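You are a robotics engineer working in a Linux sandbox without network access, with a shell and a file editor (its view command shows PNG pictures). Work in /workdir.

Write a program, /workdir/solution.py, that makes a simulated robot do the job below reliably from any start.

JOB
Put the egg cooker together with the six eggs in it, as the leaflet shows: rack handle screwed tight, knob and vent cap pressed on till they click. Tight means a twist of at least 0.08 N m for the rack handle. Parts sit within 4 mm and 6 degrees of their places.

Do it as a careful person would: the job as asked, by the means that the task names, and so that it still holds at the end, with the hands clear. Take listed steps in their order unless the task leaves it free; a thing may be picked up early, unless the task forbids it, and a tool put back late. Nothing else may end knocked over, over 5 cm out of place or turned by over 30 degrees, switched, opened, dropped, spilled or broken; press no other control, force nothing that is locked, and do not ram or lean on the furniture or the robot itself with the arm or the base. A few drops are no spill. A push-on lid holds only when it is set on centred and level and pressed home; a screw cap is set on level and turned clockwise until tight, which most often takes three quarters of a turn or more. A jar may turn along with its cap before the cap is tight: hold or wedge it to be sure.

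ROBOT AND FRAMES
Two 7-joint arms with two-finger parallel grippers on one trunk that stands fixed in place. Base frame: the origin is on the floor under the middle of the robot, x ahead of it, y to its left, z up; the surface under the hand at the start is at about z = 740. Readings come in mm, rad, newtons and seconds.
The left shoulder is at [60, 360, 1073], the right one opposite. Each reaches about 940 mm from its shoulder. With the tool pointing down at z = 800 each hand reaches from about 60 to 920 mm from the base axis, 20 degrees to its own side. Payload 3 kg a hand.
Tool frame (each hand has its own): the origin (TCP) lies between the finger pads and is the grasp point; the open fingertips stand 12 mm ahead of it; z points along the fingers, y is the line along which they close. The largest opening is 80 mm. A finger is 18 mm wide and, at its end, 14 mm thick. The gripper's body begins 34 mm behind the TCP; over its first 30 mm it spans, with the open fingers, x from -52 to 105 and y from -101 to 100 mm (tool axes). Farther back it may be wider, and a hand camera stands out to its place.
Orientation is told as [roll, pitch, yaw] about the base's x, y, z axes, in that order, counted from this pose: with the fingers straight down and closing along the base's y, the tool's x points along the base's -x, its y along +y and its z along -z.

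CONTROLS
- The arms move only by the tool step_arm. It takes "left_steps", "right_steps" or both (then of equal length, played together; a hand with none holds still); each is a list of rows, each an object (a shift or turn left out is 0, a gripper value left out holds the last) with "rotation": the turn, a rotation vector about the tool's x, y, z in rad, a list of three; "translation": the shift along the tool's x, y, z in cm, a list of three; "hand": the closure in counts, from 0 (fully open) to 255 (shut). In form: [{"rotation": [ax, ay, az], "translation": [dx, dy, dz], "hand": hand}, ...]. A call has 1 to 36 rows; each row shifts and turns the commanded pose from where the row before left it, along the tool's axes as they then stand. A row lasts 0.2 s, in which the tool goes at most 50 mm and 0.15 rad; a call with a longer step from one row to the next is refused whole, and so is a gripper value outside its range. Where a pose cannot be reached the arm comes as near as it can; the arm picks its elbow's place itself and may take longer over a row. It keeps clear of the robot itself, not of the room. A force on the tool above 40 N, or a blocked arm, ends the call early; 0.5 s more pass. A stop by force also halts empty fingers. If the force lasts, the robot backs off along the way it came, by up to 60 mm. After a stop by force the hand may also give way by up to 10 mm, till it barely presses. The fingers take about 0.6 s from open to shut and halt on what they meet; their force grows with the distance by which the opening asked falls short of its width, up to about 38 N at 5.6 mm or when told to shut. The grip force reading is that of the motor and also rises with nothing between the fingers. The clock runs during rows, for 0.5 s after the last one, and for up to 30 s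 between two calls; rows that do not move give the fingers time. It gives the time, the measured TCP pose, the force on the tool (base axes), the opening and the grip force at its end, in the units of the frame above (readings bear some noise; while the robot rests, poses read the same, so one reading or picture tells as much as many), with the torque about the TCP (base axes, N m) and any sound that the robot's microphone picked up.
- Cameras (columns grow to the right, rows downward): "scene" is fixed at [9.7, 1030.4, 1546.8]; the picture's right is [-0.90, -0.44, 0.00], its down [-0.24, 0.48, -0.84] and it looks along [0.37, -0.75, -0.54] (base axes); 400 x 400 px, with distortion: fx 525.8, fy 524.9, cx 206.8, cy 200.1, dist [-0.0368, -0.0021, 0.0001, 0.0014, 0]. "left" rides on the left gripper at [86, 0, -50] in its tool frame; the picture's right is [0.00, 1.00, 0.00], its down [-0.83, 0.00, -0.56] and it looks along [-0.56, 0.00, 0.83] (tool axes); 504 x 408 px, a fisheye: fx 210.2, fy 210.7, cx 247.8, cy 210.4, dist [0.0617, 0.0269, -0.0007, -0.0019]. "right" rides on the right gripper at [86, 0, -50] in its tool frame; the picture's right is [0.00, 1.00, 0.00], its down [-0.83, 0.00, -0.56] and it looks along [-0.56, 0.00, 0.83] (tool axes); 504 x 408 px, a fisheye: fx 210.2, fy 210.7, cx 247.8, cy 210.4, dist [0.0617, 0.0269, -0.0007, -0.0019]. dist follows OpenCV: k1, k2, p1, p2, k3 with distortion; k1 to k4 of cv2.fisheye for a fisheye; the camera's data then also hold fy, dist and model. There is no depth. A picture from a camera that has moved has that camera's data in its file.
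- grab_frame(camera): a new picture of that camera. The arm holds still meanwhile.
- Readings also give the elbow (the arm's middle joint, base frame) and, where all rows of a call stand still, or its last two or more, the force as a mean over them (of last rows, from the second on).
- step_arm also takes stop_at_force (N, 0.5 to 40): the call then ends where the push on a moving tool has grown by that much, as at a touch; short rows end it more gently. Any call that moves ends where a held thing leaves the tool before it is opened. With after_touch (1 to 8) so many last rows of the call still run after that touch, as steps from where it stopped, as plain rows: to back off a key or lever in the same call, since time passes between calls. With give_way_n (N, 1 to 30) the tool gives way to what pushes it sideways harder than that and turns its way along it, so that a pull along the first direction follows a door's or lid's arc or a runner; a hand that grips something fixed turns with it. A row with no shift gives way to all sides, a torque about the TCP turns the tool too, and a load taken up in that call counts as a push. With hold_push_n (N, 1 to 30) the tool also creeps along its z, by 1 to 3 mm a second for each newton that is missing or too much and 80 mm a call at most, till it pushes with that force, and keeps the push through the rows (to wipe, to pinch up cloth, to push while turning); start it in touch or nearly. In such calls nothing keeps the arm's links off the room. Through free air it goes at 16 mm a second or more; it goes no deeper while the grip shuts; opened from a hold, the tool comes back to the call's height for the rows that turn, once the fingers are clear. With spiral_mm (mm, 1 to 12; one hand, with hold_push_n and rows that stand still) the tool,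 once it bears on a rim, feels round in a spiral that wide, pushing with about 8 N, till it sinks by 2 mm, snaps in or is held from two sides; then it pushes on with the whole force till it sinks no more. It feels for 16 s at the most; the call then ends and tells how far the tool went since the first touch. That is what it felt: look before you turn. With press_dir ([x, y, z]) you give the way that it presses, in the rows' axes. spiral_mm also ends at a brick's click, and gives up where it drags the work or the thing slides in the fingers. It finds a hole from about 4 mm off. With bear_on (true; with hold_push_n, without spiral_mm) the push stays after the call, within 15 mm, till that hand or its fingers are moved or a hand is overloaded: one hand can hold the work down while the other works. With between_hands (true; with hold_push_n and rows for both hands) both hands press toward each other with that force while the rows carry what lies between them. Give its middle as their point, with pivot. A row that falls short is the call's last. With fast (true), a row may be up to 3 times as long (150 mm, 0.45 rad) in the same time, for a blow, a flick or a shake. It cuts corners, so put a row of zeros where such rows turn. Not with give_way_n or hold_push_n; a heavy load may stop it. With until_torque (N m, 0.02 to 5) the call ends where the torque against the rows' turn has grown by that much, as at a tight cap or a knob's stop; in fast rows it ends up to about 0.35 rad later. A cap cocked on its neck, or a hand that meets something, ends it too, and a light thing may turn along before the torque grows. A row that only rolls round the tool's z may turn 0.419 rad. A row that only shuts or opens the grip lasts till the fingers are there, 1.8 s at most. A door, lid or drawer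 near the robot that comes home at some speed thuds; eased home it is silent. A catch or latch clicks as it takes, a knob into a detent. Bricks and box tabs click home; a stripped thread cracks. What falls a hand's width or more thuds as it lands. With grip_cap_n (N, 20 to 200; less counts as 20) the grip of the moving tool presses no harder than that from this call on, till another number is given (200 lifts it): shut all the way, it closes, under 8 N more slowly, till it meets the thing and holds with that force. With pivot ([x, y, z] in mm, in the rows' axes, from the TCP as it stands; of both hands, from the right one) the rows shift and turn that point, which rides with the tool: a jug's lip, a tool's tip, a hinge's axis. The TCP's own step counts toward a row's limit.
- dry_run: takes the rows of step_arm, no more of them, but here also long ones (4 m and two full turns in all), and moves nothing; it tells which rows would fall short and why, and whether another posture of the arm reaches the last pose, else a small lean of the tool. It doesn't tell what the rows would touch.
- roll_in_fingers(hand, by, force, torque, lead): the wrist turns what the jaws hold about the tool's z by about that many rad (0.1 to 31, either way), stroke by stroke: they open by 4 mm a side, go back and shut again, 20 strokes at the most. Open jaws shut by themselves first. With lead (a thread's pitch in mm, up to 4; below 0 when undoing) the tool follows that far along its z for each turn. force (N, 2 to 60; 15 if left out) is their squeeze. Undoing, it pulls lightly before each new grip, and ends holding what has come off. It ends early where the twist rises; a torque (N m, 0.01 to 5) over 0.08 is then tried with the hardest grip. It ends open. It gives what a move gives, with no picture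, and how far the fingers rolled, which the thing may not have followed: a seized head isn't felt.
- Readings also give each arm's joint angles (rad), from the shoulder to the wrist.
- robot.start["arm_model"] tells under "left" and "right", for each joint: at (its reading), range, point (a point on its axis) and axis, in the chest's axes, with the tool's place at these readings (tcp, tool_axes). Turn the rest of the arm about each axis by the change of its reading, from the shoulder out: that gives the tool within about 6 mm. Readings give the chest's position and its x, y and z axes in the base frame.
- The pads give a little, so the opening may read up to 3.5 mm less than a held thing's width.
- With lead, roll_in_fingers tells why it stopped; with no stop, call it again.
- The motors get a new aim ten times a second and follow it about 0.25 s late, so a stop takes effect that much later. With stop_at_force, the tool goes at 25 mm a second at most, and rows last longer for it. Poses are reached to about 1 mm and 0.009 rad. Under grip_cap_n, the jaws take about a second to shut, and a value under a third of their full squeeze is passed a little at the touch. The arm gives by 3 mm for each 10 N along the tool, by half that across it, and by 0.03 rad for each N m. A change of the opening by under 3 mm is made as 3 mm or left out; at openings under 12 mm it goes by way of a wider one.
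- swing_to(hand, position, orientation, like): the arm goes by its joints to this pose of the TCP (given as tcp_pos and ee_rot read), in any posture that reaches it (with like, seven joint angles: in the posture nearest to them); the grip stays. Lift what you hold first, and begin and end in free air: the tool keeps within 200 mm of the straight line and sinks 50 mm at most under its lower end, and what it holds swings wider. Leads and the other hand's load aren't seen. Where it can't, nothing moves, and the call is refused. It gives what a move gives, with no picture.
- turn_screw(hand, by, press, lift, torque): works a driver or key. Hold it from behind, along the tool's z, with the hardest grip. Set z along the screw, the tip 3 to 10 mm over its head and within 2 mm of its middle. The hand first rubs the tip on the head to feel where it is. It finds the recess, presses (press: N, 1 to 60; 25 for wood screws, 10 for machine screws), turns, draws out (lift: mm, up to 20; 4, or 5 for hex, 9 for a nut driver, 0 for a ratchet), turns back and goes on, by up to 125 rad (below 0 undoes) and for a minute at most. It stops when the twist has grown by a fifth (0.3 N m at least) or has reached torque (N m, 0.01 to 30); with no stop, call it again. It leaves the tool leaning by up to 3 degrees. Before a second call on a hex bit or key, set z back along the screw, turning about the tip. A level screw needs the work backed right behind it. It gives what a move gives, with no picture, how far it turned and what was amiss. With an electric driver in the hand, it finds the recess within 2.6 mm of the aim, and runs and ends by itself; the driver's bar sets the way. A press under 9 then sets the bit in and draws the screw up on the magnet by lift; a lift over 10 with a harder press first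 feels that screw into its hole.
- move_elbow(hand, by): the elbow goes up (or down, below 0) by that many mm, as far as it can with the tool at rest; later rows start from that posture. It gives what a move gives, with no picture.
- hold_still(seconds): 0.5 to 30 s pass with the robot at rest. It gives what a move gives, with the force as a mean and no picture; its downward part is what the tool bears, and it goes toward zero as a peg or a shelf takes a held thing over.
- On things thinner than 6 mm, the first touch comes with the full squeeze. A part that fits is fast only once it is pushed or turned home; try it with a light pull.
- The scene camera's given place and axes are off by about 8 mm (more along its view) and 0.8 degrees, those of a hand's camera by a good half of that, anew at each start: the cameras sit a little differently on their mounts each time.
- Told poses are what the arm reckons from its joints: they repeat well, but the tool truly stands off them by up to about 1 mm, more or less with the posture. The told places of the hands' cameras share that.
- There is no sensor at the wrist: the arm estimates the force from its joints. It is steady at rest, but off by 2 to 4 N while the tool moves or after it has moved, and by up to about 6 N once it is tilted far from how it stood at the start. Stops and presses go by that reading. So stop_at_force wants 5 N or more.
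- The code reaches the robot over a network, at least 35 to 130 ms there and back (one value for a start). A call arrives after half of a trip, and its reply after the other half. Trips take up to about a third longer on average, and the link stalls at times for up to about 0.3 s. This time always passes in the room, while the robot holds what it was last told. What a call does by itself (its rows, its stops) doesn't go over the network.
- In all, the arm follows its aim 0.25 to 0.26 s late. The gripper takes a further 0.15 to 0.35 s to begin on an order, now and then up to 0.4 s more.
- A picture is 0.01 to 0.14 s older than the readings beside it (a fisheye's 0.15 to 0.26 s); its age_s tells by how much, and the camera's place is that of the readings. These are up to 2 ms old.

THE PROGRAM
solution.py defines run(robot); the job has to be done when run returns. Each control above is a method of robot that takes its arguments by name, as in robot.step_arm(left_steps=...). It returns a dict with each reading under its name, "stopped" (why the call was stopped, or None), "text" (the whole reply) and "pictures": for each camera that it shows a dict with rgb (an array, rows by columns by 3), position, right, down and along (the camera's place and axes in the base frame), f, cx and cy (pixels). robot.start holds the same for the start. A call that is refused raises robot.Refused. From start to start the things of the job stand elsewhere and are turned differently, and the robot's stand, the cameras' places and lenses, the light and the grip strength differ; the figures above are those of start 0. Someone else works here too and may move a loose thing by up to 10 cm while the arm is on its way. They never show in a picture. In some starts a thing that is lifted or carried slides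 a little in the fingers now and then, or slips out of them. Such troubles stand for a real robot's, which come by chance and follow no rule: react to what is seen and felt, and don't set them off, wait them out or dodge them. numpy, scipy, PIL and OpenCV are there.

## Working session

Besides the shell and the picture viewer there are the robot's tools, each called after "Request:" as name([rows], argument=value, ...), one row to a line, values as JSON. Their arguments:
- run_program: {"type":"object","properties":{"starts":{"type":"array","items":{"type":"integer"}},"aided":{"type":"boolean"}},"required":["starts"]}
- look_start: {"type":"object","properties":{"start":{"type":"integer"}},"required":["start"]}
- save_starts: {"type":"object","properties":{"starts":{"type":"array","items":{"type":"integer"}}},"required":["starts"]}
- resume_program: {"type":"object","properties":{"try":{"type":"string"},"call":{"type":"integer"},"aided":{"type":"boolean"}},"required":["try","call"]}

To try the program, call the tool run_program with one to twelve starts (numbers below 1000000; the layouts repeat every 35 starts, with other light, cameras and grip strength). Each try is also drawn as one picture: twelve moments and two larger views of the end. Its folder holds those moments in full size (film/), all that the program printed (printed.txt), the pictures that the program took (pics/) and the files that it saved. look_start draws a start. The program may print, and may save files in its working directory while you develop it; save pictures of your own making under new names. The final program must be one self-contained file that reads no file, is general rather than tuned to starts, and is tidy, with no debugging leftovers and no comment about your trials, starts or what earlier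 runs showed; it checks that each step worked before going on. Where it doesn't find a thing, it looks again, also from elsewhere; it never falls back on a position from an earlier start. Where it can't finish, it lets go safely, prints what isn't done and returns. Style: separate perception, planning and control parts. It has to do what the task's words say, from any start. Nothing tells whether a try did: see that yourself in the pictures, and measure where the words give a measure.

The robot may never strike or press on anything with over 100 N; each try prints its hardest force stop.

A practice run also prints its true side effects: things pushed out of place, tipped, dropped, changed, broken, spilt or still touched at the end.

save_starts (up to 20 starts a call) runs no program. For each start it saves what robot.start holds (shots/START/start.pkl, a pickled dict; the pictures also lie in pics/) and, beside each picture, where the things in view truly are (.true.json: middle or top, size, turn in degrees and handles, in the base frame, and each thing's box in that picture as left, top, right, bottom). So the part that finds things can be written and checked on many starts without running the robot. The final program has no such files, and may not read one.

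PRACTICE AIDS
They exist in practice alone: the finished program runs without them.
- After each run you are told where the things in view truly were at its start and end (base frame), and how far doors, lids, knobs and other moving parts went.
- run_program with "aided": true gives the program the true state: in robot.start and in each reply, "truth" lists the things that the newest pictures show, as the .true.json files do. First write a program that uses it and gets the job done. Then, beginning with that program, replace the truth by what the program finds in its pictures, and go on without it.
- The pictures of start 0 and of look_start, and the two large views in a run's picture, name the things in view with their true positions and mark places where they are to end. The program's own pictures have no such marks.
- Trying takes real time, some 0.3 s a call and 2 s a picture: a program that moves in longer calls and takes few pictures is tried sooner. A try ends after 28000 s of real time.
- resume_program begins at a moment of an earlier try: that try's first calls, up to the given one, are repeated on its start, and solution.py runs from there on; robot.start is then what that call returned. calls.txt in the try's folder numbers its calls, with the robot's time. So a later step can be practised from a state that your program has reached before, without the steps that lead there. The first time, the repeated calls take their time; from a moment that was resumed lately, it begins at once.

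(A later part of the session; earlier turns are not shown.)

View /tmp/last45.png

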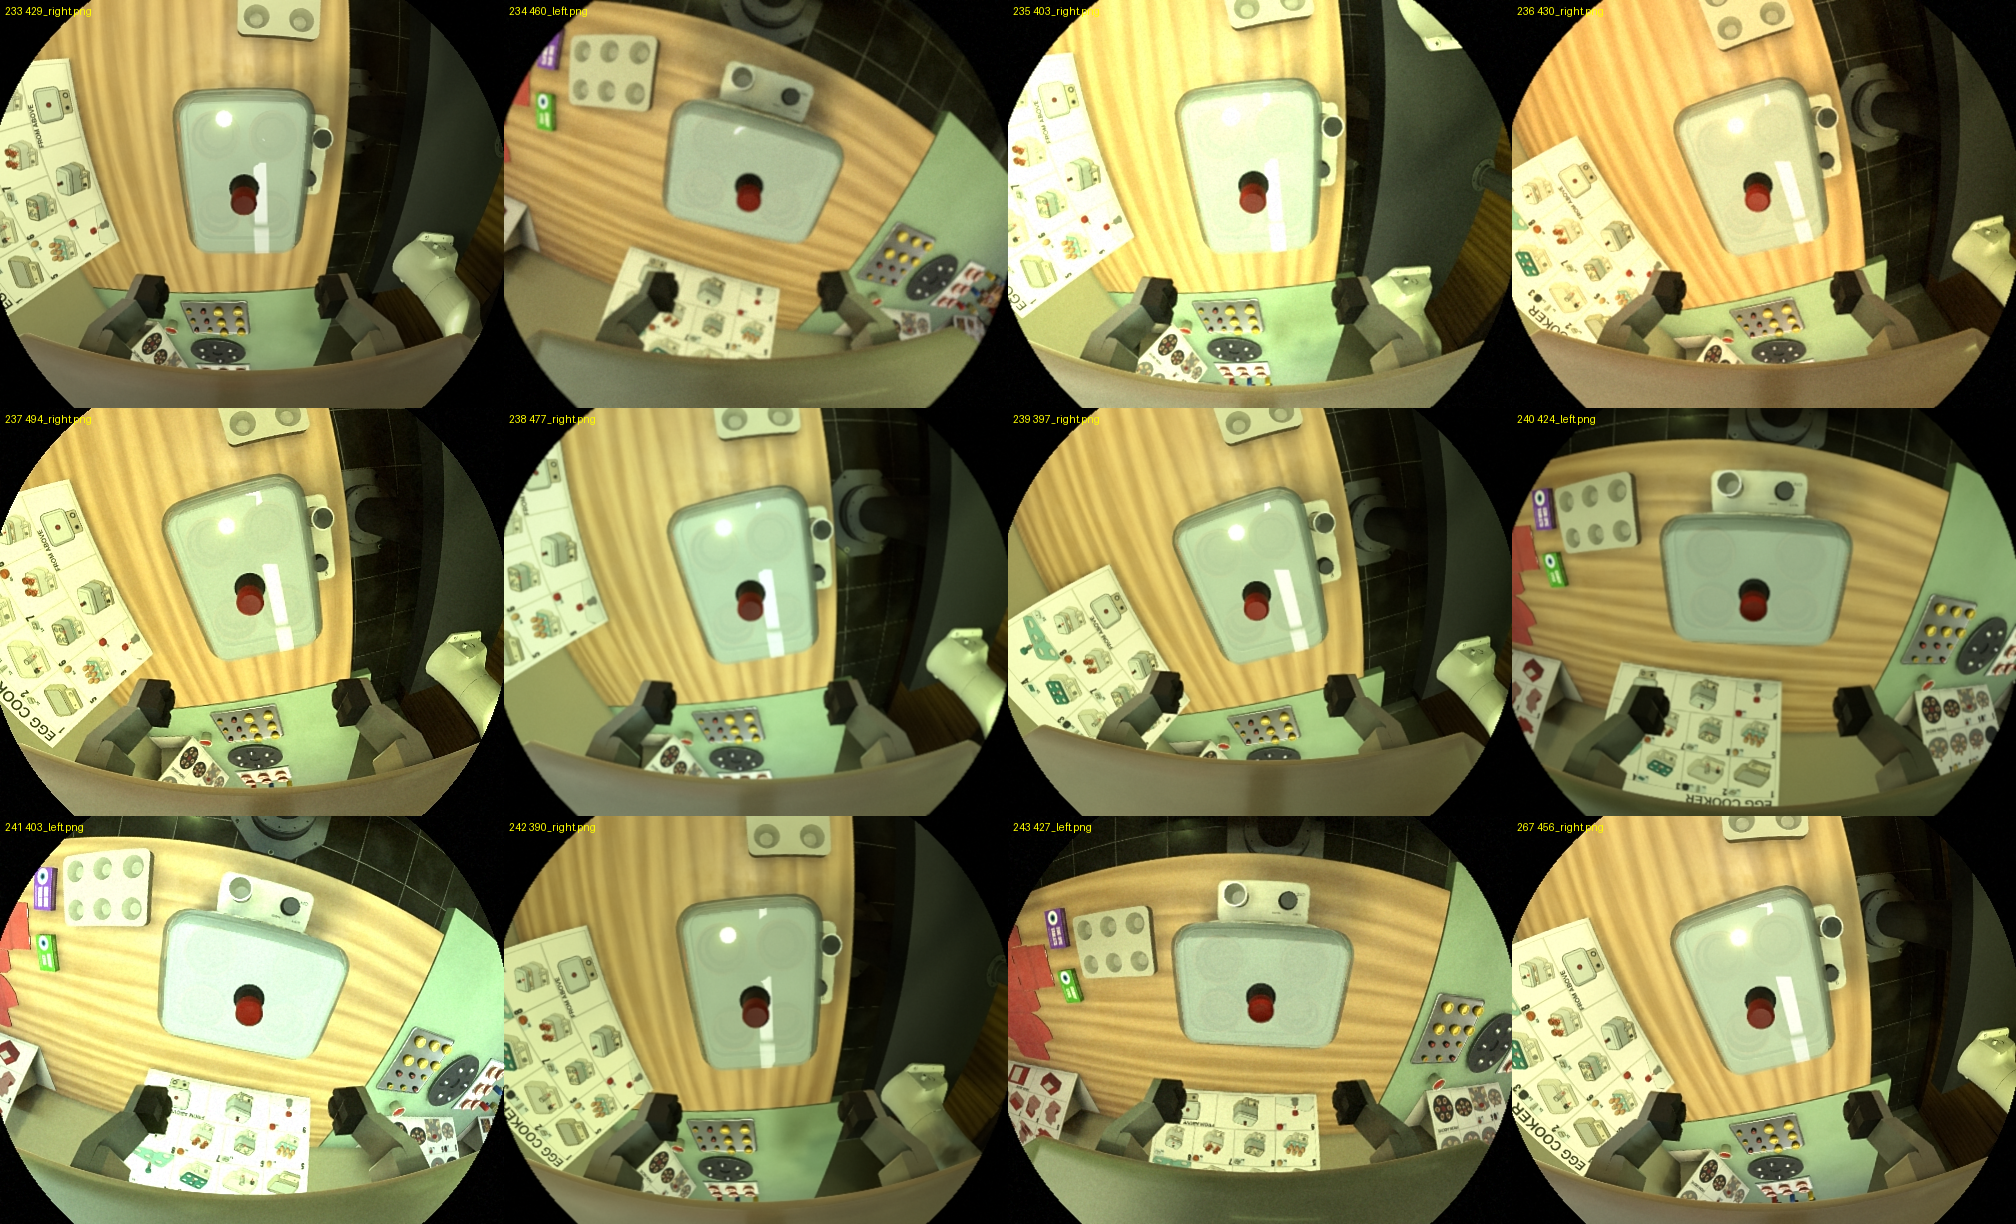

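View /workdir/runs/045_start237/film.png

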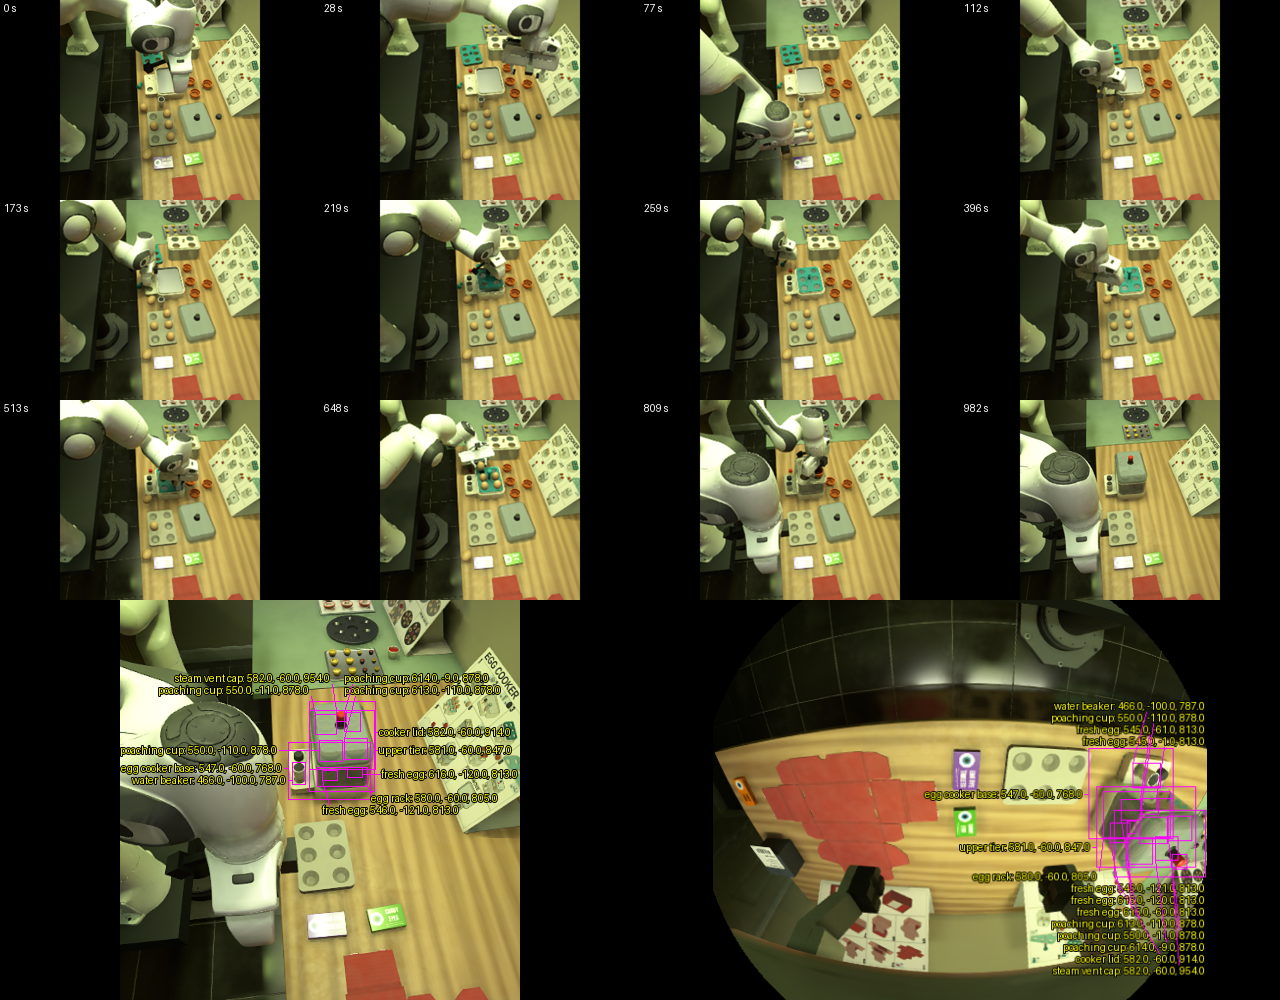

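```bash
cd /workdir && sed -n 1,24p solution.py; grep -n -A1 "^# =====" solution.py | grep -v "=====\|^--" | grep "#"; echo ---; grep -n -i "trial\|earlier run\|debug\|todo\|truth\|open(\|pickle\|\blog(\|layout\|seed" solution.py; echo ---; grep -n "print(" solution.py; awk 'length>120' solution.py | wc -l; python3 -m pyflakes solution.py 2>&1 | head; cmp solution.py /tmp/solution_045.py && echo final-is-tested-file
for d in runs/045_start*; do echo "$d $(grep -c grab_frame $d/calls.txt) pictures, $(grep -c step_arm $d/calls.txt) steps, $(grep -c roll_in $d/calls.txt) rolls, $(grep -c swing $d/calls.txt) swings"; done
```

```text
"""Assembles the egg cooker as its leaflet shows.

Order of work: beaker and timer knob, rack, rack handle, six eggs, upper tier,
four poaching cups, lid, vent cap.  Lengths are in mm, angles in rad.

The file has five parts: geometry (poses and shapes), perception (finding parts
in the hand cameras' pictures), planning (reach and clearance), control (moving
one arm) and the job itself.
"""
import copy
import itertools
import math

import cv2
import numpy as np
from scipy import ndimage
from scipy.sparse import csgraph, csr_matrix
from scipy.spatial import cKDTree
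from scipy.spatial.transform import Rotation


# =============================================================================
# Geometry
# =============================================================================
23-# Geometry
436-# Perception
1145-# Planning
1892-# Control
2057-# The job
---
508:        logs = np.log(self.sample(self.project(points)) + 12)
562:        ratio = np.log((inner + 12) / (outer + 12))
578:        ratio = np.log((inner + 12) / (outer + 12))
1234:    def solve(self, pose, seed=None):
1240:        if seed is None:
1242:            seed = [-self.sign * bearing, 0.3, 0, 2.0, 0, 0.85, self.sign * (self.split(pose)[1] - bearing)]
1243:        joints = np.array(seed, float)
---
2618:                print(f"While withdrawing: {trouble}.")
2626:        print(f"Stopped: {trouble}. Not in place: {', '.join(dict.fromkeys(job.undone()))}.")
0
python3.13: No module named pyflakes
final-is-tested-file
runs/045_start233 111 pictures, 276 steps, 1 rolls, 1 swings
runs/045_start234 115 pictures, 301 steps, 1 rolls, 1 swings
runs/045_start235 100 pictures, 259 steps, 2 rolls, 1 swings
runs/045_start236 109 pictures, 279 steps, 2 rolls, 0 swings
runs/045_start237 133 pictures, 317 steps, 2 rolls, 1 swings
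runs/045_start238 127 pictures, 307 steps, 2 rolls, 1 swings
runs/045_start239 98 pictures, 260 steps, 1 rolls, 1 swings
runs/045_start240 107 pictures, 273 steps, 2 rolls, 1 swings
runs/045_start241 96 pictures, 265 steps, 2 rolls, 0 swings
runs/045_start242 98 pictures, 253 steps, 1 rolls, 0 swings
runs/045_start243 113 pictures, 272 steps, 2 rolls, 1 swings
runs/045_start267 110 pictures, 300 steps, 2 rolls, 1 swings
```

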